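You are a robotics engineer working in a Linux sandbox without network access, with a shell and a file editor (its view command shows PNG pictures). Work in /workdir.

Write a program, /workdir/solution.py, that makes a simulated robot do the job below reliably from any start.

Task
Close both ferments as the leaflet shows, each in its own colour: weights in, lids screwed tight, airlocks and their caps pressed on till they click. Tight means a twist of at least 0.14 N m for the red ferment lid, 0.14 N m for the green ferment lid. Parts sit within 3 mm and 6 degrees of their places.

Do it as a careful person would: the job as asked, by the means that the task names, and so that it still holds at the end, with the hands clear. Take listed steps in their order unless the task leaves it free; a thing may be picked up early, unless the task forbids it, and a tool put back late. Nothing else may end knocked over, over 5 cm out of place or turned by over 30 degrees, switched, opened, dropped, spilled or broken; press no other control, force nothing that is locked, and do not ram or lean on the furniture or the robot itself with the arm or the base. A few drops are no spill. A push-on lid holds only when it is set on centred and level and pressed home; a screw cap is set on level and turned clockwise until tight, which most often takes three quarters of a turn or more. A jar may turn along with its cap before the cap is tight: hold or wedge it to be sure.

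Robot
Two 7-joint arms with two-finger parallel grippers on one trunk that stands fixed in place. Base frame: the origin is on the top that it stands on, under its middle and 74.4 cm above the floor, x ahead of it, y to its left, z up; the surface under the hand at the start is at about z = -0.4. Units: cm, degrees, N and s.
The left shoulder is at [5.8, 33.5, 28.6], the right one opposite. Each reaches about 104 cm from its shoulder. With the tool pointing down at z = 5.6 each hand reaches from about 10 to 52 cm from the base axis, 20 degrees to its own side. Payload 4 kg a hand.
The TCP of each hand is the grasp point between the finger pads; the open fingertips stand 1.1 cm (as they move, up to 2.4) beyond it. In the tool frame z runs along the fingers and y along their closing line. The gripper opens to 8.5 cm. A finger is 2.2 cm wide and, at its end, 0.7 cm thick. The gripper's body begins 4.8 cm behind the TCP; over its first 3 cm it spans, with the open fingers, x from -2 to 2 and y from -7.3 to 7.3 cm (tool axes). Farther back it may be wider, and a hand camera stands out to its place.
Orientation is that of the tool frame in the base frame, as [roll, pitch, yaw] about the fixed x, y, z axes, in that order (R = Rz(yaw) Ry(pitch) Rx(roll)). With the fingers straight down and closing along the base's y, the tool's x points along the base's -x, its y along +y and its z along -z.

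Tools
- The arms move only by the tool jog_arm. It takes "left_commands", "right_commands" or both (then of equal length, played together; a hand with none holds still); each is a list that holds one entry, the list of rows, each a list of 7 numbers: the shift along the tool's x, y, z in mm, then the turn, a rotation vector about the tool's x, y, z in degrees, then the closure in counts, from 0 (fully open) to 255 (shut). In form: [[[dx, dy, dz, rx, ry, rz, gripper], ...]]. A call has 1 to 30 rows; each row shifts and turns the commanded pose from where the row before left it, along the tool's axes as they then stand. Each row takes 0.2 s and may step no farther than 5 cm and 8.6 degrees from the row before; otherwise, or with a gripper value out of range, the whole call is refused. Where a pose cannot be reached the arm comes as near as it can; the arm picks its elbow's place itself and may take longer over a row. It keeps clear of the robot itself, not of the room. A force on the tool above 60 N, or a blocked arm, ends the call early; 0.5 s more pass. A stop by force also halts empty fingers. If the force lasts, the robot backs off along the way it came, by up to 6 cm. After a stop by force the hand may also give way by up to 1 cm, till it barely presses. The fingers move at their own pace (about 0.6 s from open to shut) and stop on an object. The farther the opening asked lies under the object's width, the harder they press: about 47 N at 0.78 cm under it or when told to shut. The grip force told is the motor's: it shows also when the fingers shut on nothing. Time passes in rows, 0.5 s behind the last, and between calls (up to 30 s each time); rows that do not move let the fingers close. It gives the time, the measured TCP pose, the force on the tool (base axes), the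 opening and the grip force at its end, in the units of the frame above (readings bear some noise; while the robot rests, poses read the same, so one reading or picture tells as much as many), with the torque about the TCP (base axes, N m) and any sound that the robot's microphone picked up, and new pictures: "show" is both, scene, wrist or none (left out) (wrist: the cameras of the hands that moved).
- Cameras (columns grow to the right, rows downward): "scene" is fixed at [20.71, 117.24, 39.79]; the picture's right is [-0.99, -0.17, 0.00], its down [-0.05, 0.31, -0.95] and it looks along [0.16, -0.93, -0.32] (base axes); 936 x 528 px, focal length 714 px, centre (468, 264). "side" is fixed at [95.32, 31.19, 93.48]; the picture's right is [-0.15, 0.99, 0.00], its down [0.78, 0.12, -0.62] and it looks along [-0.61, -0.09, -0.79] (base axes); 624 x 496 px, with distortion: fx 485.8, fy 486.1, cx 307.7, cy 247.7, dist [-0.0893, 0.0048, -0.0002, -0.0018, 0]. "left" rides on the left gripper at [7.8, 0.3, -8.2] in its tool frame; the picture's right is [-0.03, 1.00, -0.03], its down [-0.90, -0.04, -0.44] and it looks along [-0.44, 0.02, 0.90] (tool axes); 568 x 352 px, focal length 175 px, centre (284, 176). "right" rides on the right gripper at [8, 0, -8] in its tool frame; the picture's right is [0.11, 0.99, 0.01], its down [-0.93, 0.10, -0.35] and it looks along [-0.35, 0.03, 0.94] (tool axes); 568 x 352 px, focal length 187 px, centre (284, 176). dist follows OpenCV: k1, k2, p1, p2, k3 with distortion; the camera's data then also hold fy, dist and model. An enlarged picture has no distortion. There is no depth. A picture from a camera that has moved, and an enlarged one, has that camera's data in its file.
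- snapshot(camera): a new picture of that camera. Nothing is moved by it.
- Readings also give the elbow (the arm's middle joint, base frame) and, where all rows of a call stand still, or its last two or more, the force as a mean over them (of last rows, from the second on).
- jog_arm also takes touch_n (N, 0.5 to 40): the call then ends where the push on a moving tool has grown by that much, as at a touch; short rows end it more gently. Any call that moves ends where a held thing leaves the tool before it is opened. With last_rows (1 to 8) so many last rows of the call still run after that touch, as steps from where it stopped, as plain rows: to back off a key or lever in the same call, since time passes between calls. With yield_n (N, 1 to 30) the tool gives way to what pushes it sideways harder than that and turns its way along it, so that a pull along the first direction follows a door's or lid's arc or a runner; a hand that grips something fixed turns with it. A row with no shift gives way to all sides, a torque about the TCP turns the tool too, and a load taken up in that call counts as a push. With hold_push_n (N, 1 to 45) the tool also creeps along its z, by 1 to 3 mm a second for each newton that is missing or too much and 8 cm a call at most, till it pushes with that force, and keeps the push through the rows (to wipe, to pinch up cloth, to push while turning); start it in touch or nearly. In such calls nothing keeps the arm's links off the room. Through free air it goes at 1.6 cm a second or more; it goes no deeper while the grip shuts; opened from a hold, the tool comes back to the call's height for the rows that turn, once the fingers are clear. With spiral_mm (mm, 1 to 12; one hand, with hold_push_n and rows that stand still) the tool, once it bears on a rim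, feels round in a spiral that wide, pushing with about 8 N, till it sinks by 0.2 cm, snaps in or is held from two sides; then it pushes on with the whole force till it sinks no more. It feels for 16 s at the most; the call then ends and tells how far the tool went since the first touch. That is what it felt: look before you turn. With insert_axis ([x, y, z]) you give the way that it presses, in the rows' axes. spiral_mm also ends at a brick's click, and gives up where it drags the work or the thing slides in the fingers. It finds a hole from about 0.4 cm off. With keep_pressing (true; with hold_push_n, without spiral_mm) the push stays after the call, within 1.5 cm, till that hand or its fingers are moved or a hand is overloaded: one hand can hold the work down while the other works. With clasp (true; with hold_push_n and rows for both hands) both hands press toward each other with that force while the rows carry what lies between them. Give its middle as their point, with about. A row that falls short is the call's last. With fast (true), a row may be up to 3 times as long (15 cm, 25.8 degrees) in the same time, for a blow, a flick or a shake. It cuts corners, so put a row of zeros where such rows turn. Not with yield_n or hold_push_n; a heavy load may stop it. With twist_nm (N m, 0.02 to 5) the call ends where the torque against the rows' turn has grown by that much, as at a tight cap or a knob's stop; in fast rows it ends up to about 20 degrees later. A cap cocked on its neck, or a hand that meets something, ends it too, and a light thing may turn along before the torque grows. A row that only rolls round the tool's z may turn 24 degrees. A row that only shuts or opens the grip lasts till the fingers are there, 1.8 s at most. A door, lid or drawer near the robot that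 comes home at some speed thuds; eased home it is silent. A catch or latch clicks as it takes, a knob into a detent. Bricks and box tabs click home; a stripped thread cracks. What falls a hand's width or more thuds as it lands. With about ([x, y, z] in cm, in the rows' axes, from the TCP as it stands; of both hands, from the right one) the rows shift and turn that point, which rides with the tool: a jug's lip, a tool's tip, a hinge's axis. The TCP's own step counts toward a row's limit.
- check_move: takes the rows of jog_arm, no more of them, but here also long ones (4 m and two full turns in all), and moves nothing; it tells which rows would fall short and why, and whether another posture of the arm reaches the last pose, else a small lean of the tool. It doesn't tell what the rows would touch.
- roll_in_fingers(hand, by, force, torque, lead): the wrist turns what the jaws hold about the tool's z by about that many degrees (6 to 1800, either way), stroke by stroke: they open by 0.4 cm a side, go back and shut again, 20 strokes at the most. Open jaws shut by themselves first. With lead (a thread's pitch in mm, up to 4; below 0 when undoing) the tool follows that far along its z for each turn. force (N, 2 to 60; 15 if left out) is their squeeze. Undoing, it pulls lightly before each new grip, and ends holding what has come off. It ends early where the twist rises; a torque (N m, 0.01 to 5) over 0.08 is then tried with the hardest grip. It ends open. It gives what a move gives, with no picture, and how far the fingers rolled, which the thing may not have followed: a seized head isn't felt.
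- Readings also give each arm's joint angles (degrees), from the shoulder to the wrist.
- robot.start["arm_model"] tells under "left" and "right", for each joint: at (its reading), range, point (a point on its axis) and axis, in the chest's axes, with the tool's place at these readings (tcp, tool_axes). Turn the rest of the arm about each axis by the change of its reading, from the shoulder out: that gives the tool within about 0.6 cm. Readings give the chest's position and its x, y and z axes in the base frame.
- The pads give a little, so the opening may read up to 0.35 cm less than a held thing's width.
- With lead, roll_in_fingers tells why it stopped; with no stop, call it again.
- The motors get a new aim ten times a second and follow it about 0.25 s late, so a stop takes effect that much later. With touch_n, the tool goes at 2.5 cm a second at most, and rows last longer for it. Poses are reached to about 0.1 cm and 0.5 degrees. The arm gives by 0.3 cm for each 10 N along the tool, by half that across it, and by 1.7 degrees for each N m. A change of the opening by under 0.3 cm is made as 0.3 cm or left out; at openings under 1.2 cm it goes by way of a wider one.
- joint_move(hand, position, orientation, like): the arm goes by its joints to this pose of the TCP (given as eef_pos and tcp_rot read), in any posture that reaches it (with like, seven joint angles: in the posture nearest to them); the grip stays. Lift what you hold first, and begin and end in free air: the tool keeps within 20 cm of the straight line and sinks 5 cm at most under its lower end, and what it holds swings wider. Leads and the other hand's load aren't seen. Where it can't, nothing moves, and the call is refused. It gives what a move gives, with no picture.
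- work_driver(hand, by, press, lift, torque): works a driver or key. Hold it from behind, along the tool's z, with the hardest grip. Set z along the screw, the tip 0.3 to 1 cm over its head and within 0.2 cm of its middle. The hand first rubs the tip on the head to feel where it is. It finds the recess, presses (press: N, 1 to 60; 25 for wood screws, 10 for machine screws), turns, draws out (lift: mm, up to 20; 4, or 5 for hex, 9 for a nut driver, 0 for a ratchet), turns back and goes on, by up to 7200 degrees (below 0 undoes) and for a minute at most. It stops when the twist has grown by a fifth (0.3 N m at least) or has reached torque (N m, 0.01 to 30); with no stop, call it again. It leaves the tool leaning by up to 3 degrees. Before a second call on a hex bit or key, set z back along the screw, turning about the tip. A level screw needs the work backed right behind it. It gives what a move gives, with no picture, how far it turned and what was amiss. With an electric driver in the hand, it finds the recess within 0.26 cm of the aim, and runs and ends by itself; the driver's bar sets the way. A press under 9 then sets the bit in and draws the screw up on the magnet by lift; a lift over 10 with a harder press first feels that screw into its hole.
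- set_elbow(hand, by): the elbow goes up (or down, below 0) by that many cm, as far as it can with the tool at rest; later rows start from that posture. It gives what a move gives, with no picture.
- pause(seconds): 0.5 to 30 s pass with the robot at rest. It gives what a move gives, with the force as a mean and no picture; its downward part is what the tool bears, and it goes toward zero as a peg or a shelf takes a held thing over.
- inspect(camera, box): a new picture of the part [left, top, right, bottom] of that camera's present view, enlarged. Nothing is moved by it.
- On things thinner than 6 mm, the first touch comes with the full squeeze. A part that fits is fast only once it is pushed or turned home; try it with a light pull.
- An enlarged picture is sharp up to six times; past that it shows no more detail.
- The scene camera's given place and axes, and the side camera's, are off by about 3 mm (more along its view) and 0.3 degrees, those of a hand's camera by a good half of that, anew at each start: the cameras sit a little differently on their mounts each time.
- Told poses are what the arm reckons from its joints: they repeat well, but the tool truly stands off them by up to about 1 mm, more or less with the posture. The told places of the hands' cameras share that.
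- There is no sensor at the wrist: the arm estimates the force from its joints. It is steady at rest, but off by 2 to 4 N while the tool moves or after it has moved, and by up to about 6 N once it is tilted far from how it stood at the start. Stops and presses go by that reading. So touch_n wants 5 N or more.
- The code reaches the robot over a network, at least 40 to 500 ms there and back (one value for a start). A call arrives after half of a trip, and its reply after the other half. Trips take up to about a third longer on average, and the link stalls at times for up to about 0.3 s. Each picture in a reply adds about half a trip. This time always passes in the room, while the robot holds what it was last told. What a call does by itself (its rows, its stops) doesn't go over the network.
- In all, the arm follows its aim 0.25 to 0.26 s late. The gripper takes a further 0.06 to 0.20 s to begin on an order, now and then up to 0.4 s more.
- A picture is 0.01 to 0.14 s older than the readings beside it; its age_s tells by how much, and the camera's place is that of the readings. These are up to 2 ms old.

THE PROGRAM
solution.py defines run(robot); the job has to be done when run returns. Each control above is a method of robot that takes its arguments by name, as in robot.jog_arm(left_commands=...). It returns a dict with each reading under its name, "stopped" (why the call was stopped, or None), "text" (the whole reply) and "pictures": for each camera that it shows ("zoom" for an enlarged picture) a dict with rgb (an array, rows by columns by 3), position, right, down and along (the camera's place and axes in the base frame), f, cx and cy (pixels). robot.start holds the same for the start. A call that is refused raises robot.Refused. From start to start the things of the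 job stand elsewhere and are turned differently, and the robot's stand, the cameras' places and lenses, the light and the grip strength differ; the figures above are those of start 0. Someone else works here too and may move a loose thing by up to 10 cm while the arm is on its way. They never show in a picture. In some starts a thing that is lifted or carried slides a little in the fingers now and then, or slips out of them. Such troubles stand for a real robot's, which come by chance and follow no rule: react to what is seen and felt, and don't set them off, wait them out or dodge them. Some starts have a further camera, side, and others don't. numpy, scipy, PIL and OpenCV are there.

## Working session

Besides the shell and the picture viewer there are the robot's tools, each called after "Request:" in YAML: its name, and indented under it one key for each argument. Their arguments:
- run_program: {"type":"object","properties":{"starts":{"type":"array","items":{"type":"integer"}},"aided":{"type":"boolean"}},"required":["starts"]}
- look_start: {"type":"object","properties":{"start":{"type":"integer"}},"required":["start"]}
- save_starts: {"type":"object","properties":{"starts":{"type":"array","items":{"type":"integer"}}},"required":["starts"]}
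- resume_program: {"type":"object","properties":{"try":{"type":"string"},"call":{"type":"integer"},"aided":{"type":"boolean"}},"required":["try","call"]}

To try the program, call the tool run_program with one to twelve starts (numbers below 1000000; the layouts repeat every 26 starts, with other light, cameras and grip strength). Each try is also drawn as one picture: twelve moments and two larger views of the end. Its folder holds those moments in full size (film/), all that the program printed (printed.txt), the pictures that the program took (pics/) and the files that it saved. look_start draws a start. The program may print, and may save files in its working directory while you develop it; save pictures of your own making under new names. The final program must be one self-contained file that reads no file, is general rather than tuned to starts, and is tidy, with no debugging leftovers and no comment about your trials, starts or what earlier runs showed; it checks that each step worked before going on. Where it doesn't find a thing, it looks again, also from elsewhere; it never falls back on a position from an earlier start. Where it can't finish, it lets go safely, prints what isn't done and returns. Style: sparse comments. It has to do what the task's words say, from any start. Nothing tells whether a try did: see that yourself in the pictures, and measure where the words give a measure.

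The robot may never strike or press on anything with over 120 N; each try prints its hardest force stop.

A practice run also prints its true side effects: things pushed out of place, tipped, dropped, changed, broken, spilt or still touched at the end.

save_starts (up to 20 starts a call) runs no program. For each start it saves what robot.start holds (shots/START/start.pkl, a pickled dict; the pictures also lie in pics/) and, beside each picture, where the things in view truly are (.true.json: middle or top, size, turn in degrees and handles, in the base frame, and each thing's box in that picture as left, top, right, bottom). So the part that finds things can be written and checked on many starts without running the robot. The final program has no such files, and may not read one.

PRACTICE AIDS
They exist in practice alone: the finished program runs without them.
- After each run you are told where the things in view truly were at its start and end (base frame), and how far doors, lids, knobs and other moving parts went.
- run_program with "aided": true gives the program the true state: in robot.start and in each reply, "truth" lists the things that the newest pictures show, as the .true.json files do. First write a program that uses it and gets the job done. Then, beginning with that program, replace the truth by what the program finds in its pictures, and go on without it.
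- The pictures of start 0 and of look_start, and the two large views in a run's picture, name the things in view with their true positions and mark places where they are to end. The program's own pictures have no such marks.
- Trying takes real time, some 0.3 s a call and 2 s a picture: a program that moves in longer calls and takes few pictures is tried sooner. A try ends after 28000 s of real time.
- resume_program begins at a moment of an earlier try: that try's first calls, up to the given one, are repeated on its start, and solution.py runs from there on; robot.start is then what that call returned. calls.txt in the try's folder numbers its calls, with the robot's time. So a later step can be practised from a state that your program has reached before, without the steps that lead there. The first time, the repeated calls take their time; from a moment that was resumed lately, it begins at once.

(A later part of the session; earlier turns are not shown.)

View /workdir/tmp/a.png

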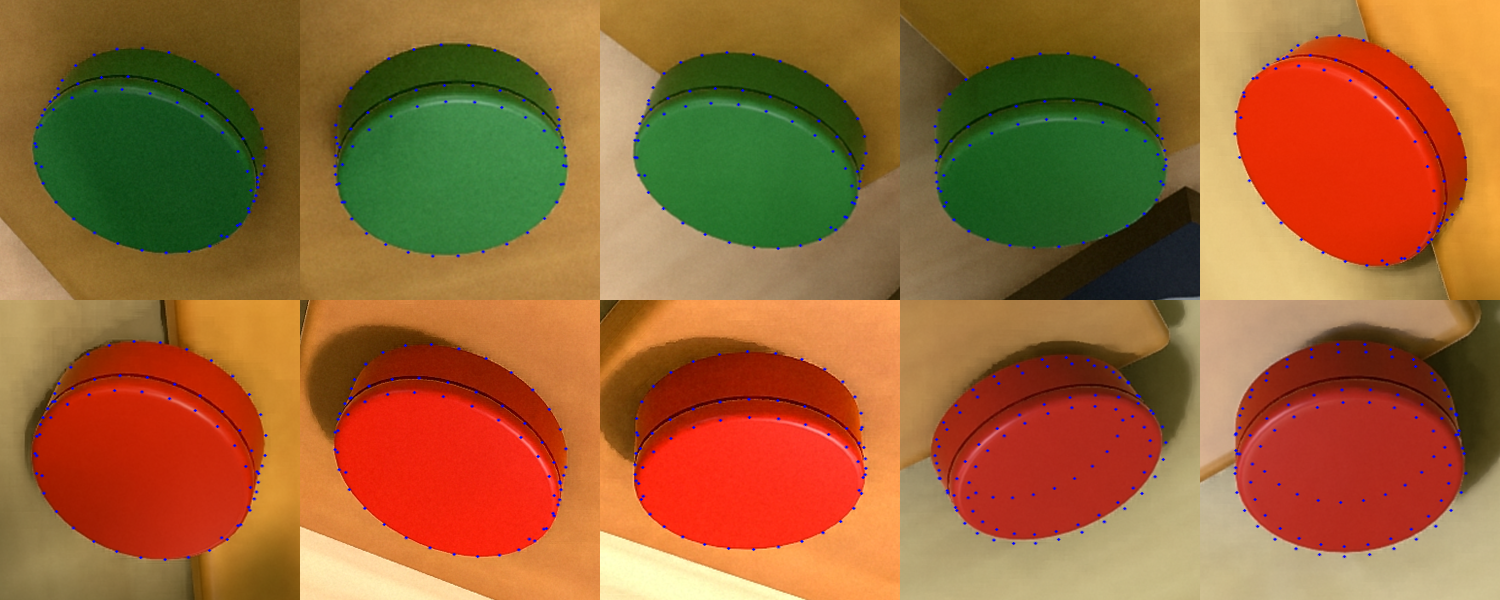

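```bash
cd /workdir && wc -l src/* && cat src/25_fit.py
```

```text
  145 src/00_head.py
  106 src/10_chain.py
  138 src/15_shapes.py
  123 src/20_view.py
  264 src/25_fit.py
  188 src/30_world.py
  154 src/40_hand.py
  230 src/50_plan.py
  492 src/60_job.py
 1840 total
# ---------------------------------------------------------------- fitting outlines

FREE = (0.5, 0.5, 0.5, 10, 10, 10)
LEVEL = (1, 1, 1, 0.01, 0.01, 5)
SIDEWAYS = (1, 1, 0.02, 0.01, 0.01, 5)
GRIPPED = (0.04, 0.02, 0.04, 0.3, 0.7, 0.3)
SLID = (0.08, 0.02, 0.12, 0.3, 1.5, 0.3)
RESTING = (0.1, 0.1, 0.02, 0.1, 0.1, 0.1)
FIXED = (0.02, 0.02, 0.02, 0.1, 0.1, 0.1)


@dataclass
class Fit:
    pose: Pose
    match: float


def doubled(normals):
    return np.stack([normals[..., 0] ** 2 - normals[..., 1] ** 2, 2 * normals[..., 0] * normals[..., 1]], -1)


def nearest_edges(view, pixels, normals, spread):
    """For each outline pixel, how far along its normal an edge lies, and how sure that is."""
    step = max(0.6, spread / 5)
    offsets = step * np.arange(-int(3 * spread / step) - 1, int(3 * spread / step) + 2)
    line = pixels[:, None] + offsets[:, None] * normals[:, None]
    aside = normals[:, None, ::-1] * [1, -1]
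    tensor = sum(sample(view.tensor, line + k * aside) for k in (-1.5, 0, 1.5)) / 3
    across = dot(tensor[..., :2], doubled(normals)[:, None])
    strength = np.sqrt(np.maximum(2.5 * across - 1.5 * tensor[..., 2], 0))
    before, here, after = strength[:, :-2], strength[:, 1:-1], strength[:, 2:]
    peak = (here > before) & (here >= after)
    offsets = offsets[1:-1] + peak * 0.5 * step * (before - after) / np.minimum(before - 2 * here + after, -1e-6)
    near = peak * np.exp(-0.5 * (offsets / spread) ** 2)
    sure = (near * here ** 2 / (here ** 2 + 1.5 * view.grain + 4)).max(1)
    share = (near * here) ** 2
    return (share * offsets).sum(1) / (share.sum(1) + 1e-9), sure


def refine(shape, pose, views, loose=FREE, pivot=None, start=0.25):
    """Move the pose till its outline lies on the edges in all views.

    loose tells how far it is expected to shift along and turn about the pivot's axes.
    Each picture may slide a little as well, since no camera's aim is known exactly.
    """
    pivot = pivot or pose
    stiffness = np.concatenate([1 / np.square(loose)] + [[(400 / view.f) ** 2] * 2 for view in views])
    state, moved = np.zeros(len(stiffness)), pose
    for spread in [*np.geomspace(start, 0.04, 9), 0.04, 0.04]:
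        normal, gradient, found, length = np.diag(stiffness), -stiffness * state, 0, 0
        for i, view in enumerate(views):
            points, pixels, normals, lengths = view.trace(shape, moved)
            lengths = lengths * view.shows(points)
            if lengths.sum() < 1:
                continue
            points, pixels, normals, lengths = (item[lengths > 0] for item in (points, pixels, normals, lengths))
            scale, slide = np.median(view.scale(points)), slice(6 + 2 * i, 8 + 2 * i)
            offsets, sure = nearest_edges(view, pixels + state[slide], normals, max(spread * scale, 1.0))
            pull = dot(view.project(points + 0.01 * np.eye(3)[:, None]) - pixels, normals).T * 100
            rows = np.zeros((len(points), len(state)))
            rows[:, :3] = pull @ pivot.rot
            rows[:, 3:6] = np.radians(np.cross(points - pivot.p, pull) @ pivot.rot)
            rows[:, slide] = normals
            weighted = rows.T * lengths * sure / (0.5 + (0.03 * scale) ** 2)
            normal, gradient = normal + weighted @ rows, gradient + weighted @ offsets
            found, length = found + lengths @ sure, length + lengths.sum()
        state = state + np.linalg.solve(normal, gradient)
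        change = Pose(state[:3], Rotation.from_rotvec(state[3:6], degrees=True).as_matrix())
        moved = pivot @ change @ pivot.inverse() @ pose
    return Fit(moved, found / (length + 1))


def rank(shape, poses, shifts, views, spread, colour=None):
    """Score every pose at every shift by edge directions and colour, shaped (poses, shifts)."""
    count = len(poses.p)
    found, length, tinted, seen = np.zeros((4, count, len(shifts)))
    batches = np.array_split(np.arange(count), 1 + count * (len(shifts) + 10) // 5000)
    for view in views:
        middle = shape.outline(poses[::1 + count // 50], view.eye)[0].mean((0, 1))
        slides = np.float32(view.project(middle + shifts) - view.project(middle))[:, None]
        for batch in batches:
            _, pixels, normals, lengths = view.trace(shape, poses[batch])
            edges = view.edges(np.float32(pixels)[:, None] + slides, spread * view.scale(middle))
            wanted = np.float32(np.dstack([doubled(normals) * lengths[..., None], 0 * lengths]))
            found[batch] += (edges.reshape(*edges.shape[:2], -1) @ wanted.reshape(len(batch), -1, 1))[..., 0]
            length[batch] += (edges[..., 2] @ np.float32(lengths)[..., None])[..., 0]
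            if colour:
                inside = np.float32(view.project(poses[batch].place(shape.inside)))[:, None] + slides
                clear = sample(view.clear, inside)
                tinted[batch] += (sample(view.tint(colour), inside) * clear).sum(-1)
                seen[batch] += clear.sum(-1)
    return found / (0.5 * length + 0.5 * length.max() + 1) + 0.5 * tinted / (seen + 1)


def peaks(score, size, count):
    """Indices of the highest local maxima."""
    tops = np.argwhere((score == ndimage.maximum_filter(score, size)) & (score > 0))
    return [tuple(top) for top in tops[np.argsort(-score[tuple(tops.T)])[:count]]]


def blobs(shape, colour, views, area, floor, doubt):
    """Places within the area (x and y ranges) where all views show a patch of this colour."""
    radius = min(shape.core[0], 2.4)
    heights = np.arange(min(shape.radius, shape.height / 2), min(shape.core[2], 6) + THICK + 0.6)
    axes = [np.arange(*area[0], 0.4), np.arange(*area[1], 0.4), floor + heights]
    cells = grid(*axes).reshape(*map(len, axes), 3)
    total, seen = 0, 0
    for view in views:
        pixels = view.project(cells)
        clear = sample(view.clear, pixels)
        total, seen = total + clear * np.log(sample(view.tint(colour), pixels) + 0.15), seen + clear
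    agreed = (np.exp(total / np.maximum(seen, 1)) - 0.15) * (seen >= min(2, len(views)))
    patch = ndimage.gaussian_filter(agreed, (1.3 * radius, 1.3 * radius, 0))
    around = [np.roll(patch, at, (0, 1)) for at in np.rint(circle(shape.radius + 2.2)[:, :2] / 0.4).astype(int)]
    score = patch - np.quantile(around, 0.7, axis=0)
    tops = {top: score[top] * (1 - 2 * doubt(cells[top])) for top in peaks(score, (9, 9, 15), 40)}
    return [cells[top] for top in sorted(tops, key=tops.get)[-(9 if colour == 'pale' else 5):] if tops[top] > 0.05]


def track(shape, pose, views, distance=0.6, degrees=8.0, starts=1):
    """The best fit within this distance and lean of the pose."""
    middle = Pose(pose.at(shape.height / 2), pose.rot)
    leans = np.linspace(-degrees, degrees, 1 + 2 * int(np.ceil(degrees * max(shape.height, 4) / 48)))
    turns = Rotation.from_rotvec(grid(leans, leans, [0]), degrees=True).as_matrix()
    poses = middle @ Pose(np.zeros((len(turns), 3)), turns) @ middle.inverse() @ pose
    steps = np.linspace(-distance, distance, 7)
    shifts = grid(steps, steps, steps[1:-1])
    score = rank(shape, poses, shifts, views, distance / 6)
    fits = [refine(shape, poses[i].shifted(shifts[score[i].argmax()]), views, FREE, middle, distance / 4)
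            for i in np.argsort(-score.max(1))[:starts]]
    return max(fits, key=lambda fit: fit.match)


def fit_held(shape, tool, held, view):
    """The best fit of a part in the fingers, which leave it free only to slide and to pitch."""
    slides = grid(np.linspace(-0.9, 0.9, 19), np.linspace(-21, 21, 15), np.linspace(-1.6, 1.6, 21))
    doubts = np.abs(slides) @ [0.1, 0.004, 0.03]
    poses = tool @ Pose(slides * [1, 0, 1], turn(Y, slides[:, 1])) @ held
    score = rank(shape, poses, np.zeros((1, 3)), [view], 0.06)[:, 0] - doubts
    unmoved = refine(shape, tool @ held, [view], GRIPPED, tool, 0.12)
    results = [(unmoved.match + 0.03, unmoved)]
    straight = np.flatnonzero(norm(slides[:, :2]) < 0.01)
    for i in [*np.argsort(-score)[:6], *straight[np.argsort(-score[straight])[:2]]]:
        fit = refine(shape, poses[i], [view], SLID, tool, 0.08)
        results.append((fit.match - doubts[i], fit))
    return max(results, key=lambda result: result[0])[1]


AXES = np.vstack([direction(tilt, np.linspace(0, 360, 1 + int(29 * np.sin(np.radians(tilt))), endpoint=False))
                  for tilt in (0, 18, 34, 50, 63, 76, 90, 104, 118, 134, 156, 180)])


def search(shape, colour, views, area, floor, doubt):
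    """Scored fits of a part that rests in any attitude on the floor, or a board higher, within the area."""
    axes, steps = np.tile(AXES, (2, 1)), np.linspace(-1, 1, 9) * (0.8 + 0.1 * shape.height)
    shifts, guesses = grid(steps, steps, [0]), []
    for spot in blobs(shape, colour, views, area, floor, doubt):
        near = sorted((view for view in views if view.shows(spot)), key=lambda view: norm(view.eye - spot))[:4]
        feet = spot - np.mean(shape.core[1:]) * axes
        feet[:, 2] = floor + shape.underside(axes) + np.repeat([0, THICK], len(AXES))
        poses = Pose(feet, frame(axes, [0.3, 0.4, 0.5]))
        score = rank(shape, poses, shifts, near, 0.5 * steps[5], colour)
        best = score.max(1) + 0.04 * (axes[:, 2] > 0.99) - 0.05 * (axes[:, 2] < -0.4)
        for _ in range(3):
            i = best.argmax()
            guesses.append((best[i] - doubt(spot), poses[i].shifted(shifts[score[i].argmax()]), near))
            best[angle(axes, axes[i]) < 20] = -np.inf
    for _, pose, near in sorted(guesses, key=lambda guess: -guess[0])[:8]:
        fit = track(shape, pose, near)
        if shape.ends_alike and fit.pose.axis[2] < 0:
            fit.pose = flipped(shape, fit.pose)
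        tint = tint_of(shape, fit.pose, colour, near)
        if tint > 0.25:
            yield fit.match + 0.2 * min(tint, 0.8), fit


def tint_of(shape, pose, colour, views):
    points = pose.place(shape.inside)
    values = [sample(view.tint(colour), view.project(points))[view.shows(points)] for view in views]
    return np.concatenate([[0], *values]).mean()


def flipped(shape, pose):
    return pose @ Pose(shape.flip * UP, DOWN)


def openness(shape, pose, views):
    """How much the foot end of a cup looks like its open one: dark within, and with the right edges."""
    darkness = []
    for view in views:
        grey = view.rgb.mean(2, np.float32)
        rim = np.max([sample(grey, view.project(pose.place(circle(r))))
                      for r in np.linspace(shape.bore, shape.radius - 0.04, 4)], axis=0)
        inside = sample(grey, view.project(pose.place(circle(0.75 * shape.bore))))
        darkness.append(np.median(np.log((rim + 10) / (inside + 10))))
    this_way, other_way = (refine(shape, way, views, start=0.1).match for way in (pose, flipped(shape, pose)))
    return np.mean(darkness) + 3 * (this_way - other_way)


def camera_correction(tool, views):
    """How a hand camera sits off its told place, judged by where it sees the open pads."""
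    camera, steps = views[0].camera, np.linspace(-0.56, 0.56, 17)
    shifts = grid(steps, steps, steps) @ camera.rot.T
    best = shifts[rank(PADS, tool.shifted(shifts), np.zeros((1, 3)), views, 0.03).argmax()]
    fit = refine(PADS, tool.shifted(best), views, (0.5, 0.5, 0.5, 0.01, 0.01, 0.3), camera, 0.05)
    return camera.inverse() @ tool @ fit.pose.inverse() @ camera, fit.match


def find_slabs(slab, views, area, heights, count):
    """Fits of a slab that lies flat within the area at one of these heights, the best first."""
    cell, half = 0.4, 40
    points, steps, _ = slab.outline(ORIGIN, np.array([1, 1, 1e3]))
    flat = steps / np.sqrt(norm(steps))[:, None]
    levels, yaws = np.unique(points[steps[:, 2] == 0, 2].round(1)), np.arange(0, 180, 4)
    xs, ys = np.arange(*area[0], cell), np.arange(*area[1], cell)
    score = np.zeros((len(heights), len(yaws), len(xs), len(ys)), np.float32)
    for (i, height), level in itertools.product(enumerate(heights), levels):
        cells = grid(xs, ys, [height + level]).reshape(len(xs), len(ys), 3)
        total, seen = 0, 0.7
        for view in views:
            pixels = view.project(cells)
            edges = view.edges(pixels, 0.2 * view.f / (view.eye[2] - height))
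            ways = unit(view.project(cells + 0.1 * direction(90, [0, 45])[:, None, None]) - pixels)
            total, seen = total - dot(edges[..., :2], doubled(ways)), seen + edges[..., 2]
        chosen = points[:, 2].round(1) == level
        for j, rot in enumerate(turn(UP, yaws)):
            kernel = np.zeros((2 * half + 1, 2 * half + 1, 2), np.float32)
            at = np.rint(points[chosen] @ rot.T / cell).astype(int) + half
            np.add.at(kernel, (at[:, 0], at[:, 1]), doubled(flat[chosen] @ rot.T))
            score[i, j] += sum(cv2.filter2D(np.float32(total[k] / seen), -1, kernel[..., k]) for k in (0, 1))
    fits = []
    for x, y in peaks(score.max((0, 1)), 11, count):
        i, j = np.unravel_index(score[..., x, y].argmax(), score.shape[:2])
        poses = [Pose(np.array([xs[x], ys[y], heights[i]]), turn(UP, yaws[j] + more)) for more in (0, 180)]
        fits.append(max((refine(slab, pose, views, LEVEL, start=0.4) for pose in poses), key=lambda fit: fit.match))
    return sorted(fits, key=lambda fit: -fit.match)


def surface_points(views, table):
    """Points on textured surfaces, by stereo between pictures taken a few cm apart."""
    main = views[0]
    logs = [np.log(blur(view.rgb, 0.7) + 20) for view in views]
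    texture, *others = (image - blur(image, 3) for image in logs)
    power = blur(dot(texture, texture), 1.8)
    pixels = grid(*map(np.arange, power.shape))[:, ::-1].reshape(*power.shape, 2)
    rays = np.dstack([(pixels - main.centre) / main.f, np.ones_like(power)]) @ main.axes
    corners = ([120, 120, 240, 240], [200, 360, 360, 200])
    nearness, step = np.linspace(1 / 150, 1 / (main.eye[2] - table - 29), 110, retstep=True)
    score = np.zeros((len(nearness), *power.shape), np.float32)
    for layer, near in zip(score, nearness):
        level = main.eye - rays[corners] / rays[corners][:, 2:] / near
        for view, other in zip(views[1:], others):
            move = cv2.getPerspectiveTransform(np.float32(view.project(level)), np.float32(pixels[corners]))
            moved = cv2.warpPerspective(other, move, power.shape[::-1])
            layer += blur(dot(texture, moved), 1.8) / (power + blur(dot(moved, moved), 1.8) + 0.0006)
    best = np.array([rows.argmax(0) for rows in score.swapaxes(0, 1)]).clip(1, len(nearness) - 2)
    before, here, after = (np.take_along_axis(score, best[None] + i, 0)[0] for i in (-1, 0, 1))
    for i, layer in enumerate(score):
        layer[np.abs(best - i) < 5] = -1
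    sure = np.int16(best * ((here > 0.75) & (here > score.max(0) + 0.12) & (rays[..., 2] < -0.2)) * main.clear)
    cv2.filterSpeckles(sure, 0, 25, 1)
    near = nearness[best] + 0.5 * step * (before - after) / np.minimum(before - 2 * here + after, -1e-6)
    chosen = (sure > 0) & (dot(texture, texture) > power)
    return main.eye - rays[chosen] / rays[chosen][:, 2:] / near[chosen][:, None]
```

```bash
cd /workdir && cat src/60_job.py
```

```text
# ---------------------------------------------------------------- the job

STATIONS = (((32, 53, 49), (34, 41, 0), 25), ((46, 28, 49), (35, 31, 0), 0), ((28, 7, 49), (32, 19, 0), 25))
ASIDE = np.vstack([np.zeros(3), circle(4, 0, 8), circle(8.5, 1, 8), circle(10, 6, 8)])
OVER_SEAT = ((3.5, 15), (5, 22))
CARRIERS = {None: (RING, LEVEL), 'jar': (JAR_IN_RING, SIDEWAYS), 'lid': (SHAPES['lid'], LEVEL),
            'airlock': (SHAPES['airlock'], (1, 1, 1, 0.3, 0.3, 1))}
# Where the fingertips can bear on a part: the height of its top and the opening that meets it.
TOPS = {'lid': (1.6, 4.0), 'airlock': (8.5, 2.4), 'cap': (1.3, 1.6)}
SQUEEZE = 0.9
TIGHT = 0.14
THREAD, STROKE = 450, 250
TRIES = 6


class Job:
    def __init__(self, robot):
        self.robot, self.readings = robot, dict(robot.start)
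        self.hands = [Hand(robot, self.readings, side) for side in ('left', 'right')]
        self.hands[0].other, self.hands[1].other = self.hands[::-1]
        self.world = World([hand.chain.shoulder for hand in self.hands])
        self.surveys, self.lost = 0, True

    # ------------------------------------------------------------ moving about

    def unwind(self, hand):
        """Rows let the shoulder wind up by degrees; set it back where there is room to."""
        joints = hand.read('joint angles')
        if abs(joints[2]) > 25:
            way = hand.chain.forward(np.linspace(joints, hand.posture, 7))
            if self.world.gaps(way.place(hand.cloud), [hand.part]).min() > 1.5:
                hand.swing_to(hand.pose, hand.posture)

    def drive(self, hand, path):
        """Follow a path leg by leg; tell whether the arm kept to it."""
        for first in range(0, len(path.p) - 1, 16):
            leg = path[first:first + 17]
            if stop := hand.follow(leg):
                raise Setback(f'the {hand.side} hand was stopped on its way: {stop}')
            if not hand.pose.near(leg[-1], 0.9, 1.5):
                return False
            self.unwind(hand)
        return True

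    def travel(self, hand, goal):
        chain = hand.chain
        for _ in range(3):
            postures = np.vstack([chain.nearest(goal, hand.posture), chain.easiest(goal)])
            posture = postures[np.argmin(chain.strain(postures) + [0, 1])]
            if chain.slack(posture) < 0:
                break
            if not self.drive(hand, route(self.world, hand, goal, posture)):
                hand.swing_to(goal, posture)
            if hand.pose.near(goal, 1, 2):
                return
        raise Setback(f'out of reach for the {hand.side} hand')

    def park(self, hand):
        place = np.array([18, 72, 40]) * hand.mirror
        rest = Pose(place, frame(-UP, place - hand.chain.shoulder))
        if not hand.pose.near(rest, 3, 12):
            self.travel(hand, rest)

    def ease(self, hand, goal, speed=1.5, touch=8):
        """Move gently toward the goal till something is touched; return how far it still is."""
        way = unit(goal.p - hand.pose.p)
        for _ in range(4):
            before = hand.pose.p
            if not hand.line(goal, speed, touch_n=touch) or (hand.pose.p - before) @ way < 0.1:
                break
        return (goal.p - hand.pose.p) @ way

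    # ------------------------------------------------------------ looking

    def survey(self):
        """Look over the whole bench, from a little elsewhere each time."""
        panoramas, triples = [], []
        elsewhere = min(self.surveys, 1) * 5 * direction(90, 137 * (self.surveys - 1))
        self.surveys += 1
        for hand in self.hands:
            if hand.pose.p[2] < 35:
                hand.line(Pose(at_height(hand.pose.p, 37), hand.pose.rot))
        for hand in self.hands:
            self.park(hand.other)
            hand.opening = OPEN
            for eye, aim, pitch in STATIONS:
                rot = frame(np.subtract(aim, eye) * hand.mirror, X) @ turn(Y, 10)
                eye = eye * hand.mirror + elsewhere
                self.travel(hand, Pose(eye - rot @ hand.mount.p, rot))
                if hand.correction is ORIGIN:
                    hand.calibrate()
                panoramas.append(hand.panorama())
                rot = rot @ turn(Y, pitch)
                triples.append([])
                for shift in (0, -7 * X, 7 * Y * hand.mirror):
                    hand.line(Pose(eye + shift - rot @ hand.mount.p, rot))
                    triples[-1].append(hand.snapshot())
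        self.world.read_furniture(panoramas)
        self.world.read_parts(panoramas)
        del panoramas
        self.world.read_clutter(np.vstack([surface_points(triple, self.world.table) for triple in triples]))
        self.lost = False

    def onlooker(self, point, rings):
        """The hand that looks most easily at this point, open and with the other out of its way."""
        hand = min(self.hands, key=lambda hand: np.sort(effort(hand, overlooks(hand, point, rings)))[25])
        self.park(hand.other)
        hand.grip(OPEN)
        return hand

    def watch(self, hand, shape, pose, tools, count=2, margin=1.2, without=()):
        views = []
        for tool in vantages(self.world, hand, shape, pose, tools, count, [hand.part, *without]):
            self.travel(hand, tool)
            views.append(hand.look(shape, pose, margin))
        return views

    def hunt(self, part):
        """Search the surroundings of where the part was last, and failing that the whole bench."""
        if part.pose:
            spot, rings = Pose(at_height(part.middle, self.world.table + THICK)), [(5, 39), (14, 39)]
            hand = self.onlooker(spot.p, rings)
            views = self.watch(hand, PATCH, spot, overlooks(hand, spot.p, rings), 3, without=self.world.parts.values())
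            fit = self.world.seek(part, views, spot.p[:2, None] + [-17, 17])
            if fit and fit.match > 0.85 * part.shape.sure:
                part.pose, part.astray = fit.pose, False
                return
        self.survey()
        if not part.pose:
            raise Setback(f'the {part} is not in sight')

    def confirm(self, part, views):
        """Measure a loose part in close views; tell whether it is still there in the last of them."""
        shape = part.shape
        ways = [part.pose] if shape.ends_alike or part.lies_either_way else [part.pose, flipped(shape, part.pose)]
        fits = [track(shape, way, views, 0.7, 33 if shape.height < 3 else 10, starts=6) for way in ways]
        fit = max(fits, key=lambda fit: fit.match - 0.1 * (fit.pose.axis[2] < -0.2))
        fit = refine(shape, fit.pose, views, start=0.1)
        newest = refine(shape, fit.pose, views[-1:], FIXED, start=0.05)
        if min(fit.match, 1.3 * newest.match) < shape.sure or tint_of(shape, fit.pose, part.colour, views) < 0.15:
            return False
        pose = fit.pose
        if shape.ends_alike and not part.lies_either_way:
            mouth_up = pose if pose.axis[2] < 0 else flipped(shape, pose)
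            pose = mouth_up if openness(shape, mouth_up, views) > 0 else flipped(shape, mouth_up)
        if angle(pose.axis, UP) < (1.5 if part.kind == 'airlock' else 7):
            pose = refine(shape, Pose(pose.at(shape.height / 2) - shape.height / 2 * UP), views, LEVEL, start=0.1).pose
        part.pose = pose
        return pose.p[2] - shape.underside(pose.axis) > self.world.table - 0.7

    def tell_ends(self, hand, part):
        """Look at both ends of a lying part, and turn its pose round if need be."""
        shape, ways, views = part.shape, [part.pose, flipped(part.shape, part.pose)], []
        for way in ways:
            tools = overlooks(hand, part.middle - (11 + shape.height / 2) * way.axis, [(2, 16), (5, 20)])
            views += self.watch(hand, shape, way, tools, 1, shape.height / 3 + 0.5, [part])
        if shape.ends_alike:
            scores = [openness(shape, track(shape, way, [view], 0.5, 6).pose, [view]) for way, view in zip(ways, views)]
        else:
            scores = [track(shape, way, views, starts=5).match for way in ways]
        part.pose = ways[np.argmax(scores)]

    def check_load(self, hand):
        shape = hand.part.shape
        fit = fit_held(shape, hand.pose, hand.held, hand.look(shape, hand.load, with_load=False))
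        if fit.match < 0.85 * shape.sure:
            raise Setback(f'the {hand.part} has slid in the fingers')
        hand.held = hand.pose.inverse() @ fit.pose

    def check_carrier(self, hand, part, hover):
        """Measure what the part goes onto, with the arm that brings it."""
        world, carrier = self.world, self.world.carrier(part)
        shape, loose = CARRIERS[SEATS[part.kind][0]]
        pose = carrier.pose if carrier else world.ring(part.ferment)
        views = self.watch(hand, shape, pose, hover.shifted(ASIDE), without=world.stack(part.ferment))
        rough = track(shape, pose, views, 0.6, 0).pose.at(shape.height / 2) - pose.at(shape.height / 2)
        fit = refine(shape, pose.shifted(rough * loose[:3]), views, loose, start=0.12)
        if fit.match < shape.sure:
            raise Lost(f'the place for the {part} is not where it was')
        shift = fit.pose.p - pose.p
        for other in world.stack(part.ferment):
            other.pose = fit.pose if other is carrier else other.pose.shifted(shift)
        if not carrier:
            world.stand = world.stand.shifted(shift)

    def is_seated(self, hand, part):
        shape, seat = part.shape, self.world.seat(part)
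        hand.grip(OPEN)
        tools = overlooks(hand, seat.at(shape.height), OVER_SEAT)
        views = self.watch(hand, shape, seat, tools, without=[part, *self.world.stack(part.ferment)])
        if part.kind == 'bell':
            airlock = self.world.carrier(part)
            airlock.pose = refine(airlock.shape, airlock.pose, views, SIDEWAYS, start=0.12).pose
        fit = refine(shape, self.world.seat(part), views, SIDEWAYS)
        if fit.match < 0.75 * shape.sure or norm(fit.pose.p - self.world.seat(part).p) > 0.5:
            return False
        part.pose = fit.pose
        return True

    # ------------------------------------------------------------ taking and setting down

    def approach(self, part):
        """Get a hand over the part, looking closely, till plan and sight agree."""
        pick, views = choose_pick(self.world, self.hands, part), []
        hand = pick.hand
        self.park(hand.other)
        hand.opening = OPEN
        if part.lies_either_way:
            self.tell_ends(hand, part)
            pick = choose_pick(self.world, [hand], part)
        for count in (3 if part.kind == 'jar' else 2, 1, 1):
            views = views[-2:] + self.watch(hand, part.shape, part.pose, pick.hover.shifted(ASIDE), count, 1.5, [part])
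            if not self.confirm(part, views):
                part.false_places.append(part.middle)
                raise Setback(f'the {part} is not where it was')
            pick = choose_pick(self.world, [hand], part)
            if hand.pose.near(pick.hover, 12, 35):
                break
        self.travel(hand, pick.hover)
        return pick

    def take(self, part):
        pick = self.approach(part)
        hand, grasp, shape = pick.hand, pick.grasp, part.shape
        hand.opening = pick.opening
        above = pick.tool.advanced(-max(reach(pick.opening) - grasp.held.place(shape.cloud)[:, 2].min() + 0.8, 2))
        hand.trim(above)
        last = refine(shape, part.pose, [hand.look(shape, part.pose)], RESTING, Pose(part.middle), 0.1)
        if last.match < 0.6 * shape.sure:
            raise Setback(f'the {part} has moved')
        if self.ease(hand, pick.tool, 2.5) > 0.35:
            raise Setback(f'the fingers met something beside the {part}')
        hand.grip(grasp.width - SQUEEZE)
        if not -0.5 < hand.width - grasp.width < 0.15:
            raise Setback(f'the fingers did not close on the {part}')
        foot = (hand.pose.inverse() @ part.pose).p
        hand.part, hand.held = part, Pose(foot * [1, 0, 1], grasp.held.rot)
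        hand.line(hand.pose.shifted(5 * UP), 6)
        return pick

    def let_go(self, hand, slack=1.4, clear=3.0):
        """Open the fingers and draw them back clear of the part."""
        back = reach(hand.width) - hand.held.place(hand.part.shape.cloud)[:, 2].min()
        hand.release(hand.width + slack)
        hand.line(hand.pose.advanced(-back - clear), 6)

    def set_down(self, hand):
        """Set the held part down in a free place; tell whether it stands as it was held."""
        part = hand.part
        with contextlib.suppress(Setback):
            self.check_load(hand)
        spots = free_spots(self.world, hand, part)
        _, tool, rest = resting_place(self.world, hand, part, hand.held, hand.width, spots)
        if tool is None:
            raise Setback(f'no room to set the {part} down')
        self.travel(hand, tool.shifted(5 * UP))
        if self.ease(hand, tool.shifted(0.7 * UP), 2.5) < 0.3:
            self.ease(hand, tool.shifted(-0.5 * UP), 1, 6)
        self.let_go(hand, 2.4)
        upright, part.pose = angle(part.pose.axis, UP) < 10, rest
        return upright

    # ------------------------------------------------------------ fitting

    def line_up(self, hand):
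        """Bring the held part just over its seat; return the tool's pose with the part let in."""
        world, part = self.world, hand.part
        goal = goal_of(world, part, hand.held, hand.width)
        _, tool = fitting(world, hand, part, hand.held, hand.width)
        rise = part.entry - (goal.p - world.seat(part).p) @ goal.axis
        self.check_carrier(hand, part, tool.shifted((rise + 4) * UP))
        for gap in (2.5, 0.7):
            goal = goal_of(world, part, hand.held, hand.width)
            tool = Pose(goal.p, swing(hand.load.axis, goal.axis) @ hand.load.rot) @ hand.held.inverse()
            if gap > 1:
                hand.line(tool.shifted((rise + gap) * goal.axis), 8)
                self.check_load(hand)
        hand.trim(tool.shifted((rise + gap) * goal.axis))
        return tool

    def shortfall(self, hand):
        seat = self.world.seat(hand.part)
        return (hand.load.p - seat.p) @ seat.axis

    def lower_in(self, hand, tool):
        part = hand.part
        over = 0 if part.kind == 'bell' else 0.1
        if self.ease(hand, tool.shifted(-over * UP), 1.2) > over + 0.35:
            return False
        if part.kind != 'jar':
            hand.trim(Pose(at_height(tool.p, hand.pose.p[2] + over), tool.rot))
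        self.let_go(hand, 0.55 if part.kind == 'weight' else 1.4)
        if not self.is_seated(hand, part):
            raise Setback(f'the {part} does not sit in its place')
        return True

    def centre(self, hand, bell):
        """Bring a bell to the middle of its airlock with one fingertip, twisting so that it slides."""
        opening, world = 3.5, self.world
        from_tip = Pose(np.array([0, opening / 2 + 0.45, reach(opening)])).inverse()
        for _ in range(3):
            move = world.seat(bell).p - bell.pose.p
            if norm(move) < 0.18:
                return
            tips = Pose(bell.pose.at(bell.shape.height) + move / 2, frame(-UP, np.cross(move, UP))).spun([0, 180])
            costs = effort(hand, tips @ from_tip) + crowding(world, tips @ from_tip, opening, world.stack(bell.ferment))
            tool, hand.opening = tips[costs.argmin()] @ from_tip, opening
            self.travel(hand, tool.advanced(-5))
            hand.trim(tool.advanced(-2))
            if self.ease(hand, tool.advanced(0.4), 0.8, 5) < 0.8:
                shares = np.linspace(0, 1, 25)
                tips = (hand.pose @ from_tip.inverse()).shifted(np.outer(ramp(shares, 0, 0.7), move))
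                hand.follow(tips.spun(16 * np.sin(4 * np.pi * shares)) @ from_tip, hold_push_n=6)
            hand.line(hand.pose.advanced(-0.5), 0.5)
            self.lift_off(hand)
            if not self.is_seated(hand, bell):
                return

    def bear_on(self, hand, part):
        """Set the fingertips on top of a part; return how far it stands above its seat."""
        top, opening = TOPS[part.kind]
        tool = Pose(self.world.seat(part).at(top + reach(opening)), frame(-UP, hand.pose.rot[:, 0] + 0.01 * X))
        hand.grip(opening)
        if not hand.pose.near(tool, 6, 10):
            tool = tool.spun(YAWS[effort(hand, tool.spun(YAWS)).argmin()])
            self.travel(hand, tool.advanced(-3))
        hand.trim(tool.advanced(-1))
        self.ease(hand, tool.advanced(0.6), 1)
        return hand.pose.p[2] - tool.p[2]

    def lift_off(self, hand):
        clear = hand.pose.advanced(-4.5)
        if hand.line(clear, 8):
            hand.line(clear, 8)

    def wind(self, hand, lid, degrees):
        """Turn the lid clockwise by its rim, stroke by stroke, pressing it on its thread."""
        grasp, seat = GRASPS['lid'][0], self.world.seat(lid)
        first = [np.clip(hand.room, 1, min(degrees, STROKE))] if hand.part else []
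        count = int(np.ceil((degrees - sum(first)) / STROKE))
        for stroke in first + [(degrees - sum(first)) / count for _ in range(count)]:
            if not hand.part:
                hand.grip(grasp.width + 1.4)
                hand.wind_back(stroke + 20)
                self.unwind(hand)
                foot = at_height(seat.p, max(lid.pose.p[2], seat.p[2]))
                hand.trim(Pose(foot + grasp.held.p[2] * UP, frame(-UP, hand.pose.rot[:, 0])))
                hand.grip(grasp.width - SQUEEZE)
                hand.part, hand.held = lid, grasp.held
            axis = Pose(hand.load.p)
            turns = axis.spun(-np.linspace(0, stroke, int(stroke / 8) + 2)) @ axis.inverse()
            hand.follow(turns @ hand.pose, hold_push_n=13)
            self.let_go(hand, clear=2.5)

    def tighten(self, hand, lid):
        """Wedge the jar in its ring by bearing on the lid while turning it; return the twist and its height."""
        def twist(**options):
            hand.jog([[0, 0, 0, 0, 0, 3]] * 4, **options)
            return hand.read('moment')[2]

        hand.wind_back(190)
        self.unwind(hand)
        idle = np.mean([twist() for _ in range(4)])
        height, torques = self.bear_on(hand, lid), [0]
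        for _ in range(10):
            torque = twist(hold_push_n=35, keep_pressing=True) - idle
            if hand.read('contact_force')[2] > 25:
                torques.append(torque)
            if len(torques) > 4 and np.mean(torques[-3:]) > 1.8 * TIGHT:
                break
        self.lift_off(hand)
        return np.mean(torques[-3:]), height

    def screw_on(self, hand, tool):
        lid = hand.part
        self.ease(hand, tool, 0.8)
        if self.shortfall(hand) > lid.entry - 0.3:
            return False
        for degrees, margin, leeway in ((THREAD + 15, 1.5, 0.3), (STROKE, 1.25, 0.4), (THREAD, 1, 0.55)):
            with contextlib.suppress(Setback):
                self.wind(hand, lid, degrees)
                torque, height = self.tighten(hand, lid)
                if torque > margin * TIGHT and height < leeway:
                    return True
        lid.tries = TRIES
        raise Setback(f'the {lid} does not come tight')

    def press_on(self, hand, tool):
        part, hand.clicked = hand.part, False
        self.ease(hand, tool, 0.8)
        if self.shortfall(hand) > part.entry - 0.25 and not hand.clicked:
            return False
        way = (-self.world.seat(part).axis @ hand.pose.rot).tolist()
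        for force in (15, 24):
            if not hand.clicked:
                hand.jog(np.zeros((6, 6)), hold_push_n=force, insert_axis=way)
        self.let_go(hand)
        if not hand.clicked:
            self.bear_on(hand, part)
            for force in (32, 45, 45):
                if not hand.clicked:
                    hand.jog(np.zeros((8, 6)), hold_push_n=force)
            self.lift_off(hand)
        if not hand.clicked:
            raise Setback(f'the {part} does not click')
        return True

    def fit(self, part):
        for _ in range(4):
            pick = self.take(part)
            if pick.rest is None:
                break
            if not self.set_down(pick.hand):
                self.hunt(part)
        else:
            raise Setback(f'the {part} does not come to lie so that it can be fitted')
        hand = pick.hand
        join = {'lid': self.screw_on, 'airlock': self.press_on, 'cap': self.press_on}.get(part.kind, self.lower_in)
        for _ in range(3):
            if join(hand, self.line_up(hand)):
                if part.kind == 'bell':
                    self.centre(hand, part)
                return
            hand.line(hand.pose.shifted((part.entry + 2) * UP), 5)
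        raise Setback(f'the {part} does not go in')

    # ------------------------------------------------------------ the whole

    def free(self, hand):
        """Put down whatever the hand holds, and get it clear."""
        if hand.part:
            with contextlib.suppress(Setback, self.robot.Refused):
                self.set_down(hand)
        if hand.part:
            with contextlib.suppress(Dropped):
                self.ease(hand, hand.pose.shifted((self.world.table - hand.pose.p[2]) * UP), 2)
            hand.release(hand.width + 1.4)
        if hand.pose.p[2] < self.world.table + 26:
            hand.grip(hand.width + 0.6)
            hand.line(hand.pose.advanced(-5), 8)

    def fell_in(self, part):
        """Whether a part that only has to lie in its place has got there by itself."""
        seat = self.world.seat(part)
        if part.kind in TOPS or not part.pose or norm((part.middle - seat.p)[:2]) > 2:
            return False
        return self.is_seated(self.onlooker(seat.at(part.shape.height), OVER_SEAT), part)

    def attempt(self, part):
        after_survey = self.lost
        try:
            if self.lost:
                self.survey()
            if not self.fell_in(part):
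                if part.astray:
                    self.hunt(part)
                self.fit(part)
            part.pose, part.fitted = self.world.seat(part), True
        except (Setback, self.robot.Refused) as setback:
            print(f'Setback: {setback}.')
            part.tries, part.astray = part.tries + 1, True
            for hand in self.hands:
                self.free(hand)
            if isinstance(setback, Lost):
                self.lost = True
                if after_survey and part.kind == 'weight':
                    self.world.carrier(part).fitted = False

    def next_part(self):
        undone = [part for part in self.world.parts.values() if not part.fitted]
        given_up = {part.ferment for part in undone if part.tries >= TRIES}
        return next((part for part in undone if part.ferment not in given_up), None)

    def review(self, cap):
        """See that a finished ferment still stands with its cap on."""
        with contextlib.suppress(Setback, self.robot.Refused):
            cap.fitted = cap.fitted and self.is_seated(self.onlooker(cap.middle, OVER_SEAT), cap)

    def run(self):
        while part := self.next_part():
            self.attempt(part)
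        for colour in COLOURS:
            self.review(self.world.parts[colour, 'cap'])
        for hand in self.hands:
            with contextlib.suppress(Setback, self.robot.Refused):
                self.park(hand)
        undone = [str(part) for part in self.world.parts.values() if not part.fitted]
        print(f"Not done: {', '.join(undone)}." if undone else 'Both ferments are closed.')


def run(robot):
    Job(robot).run()
```

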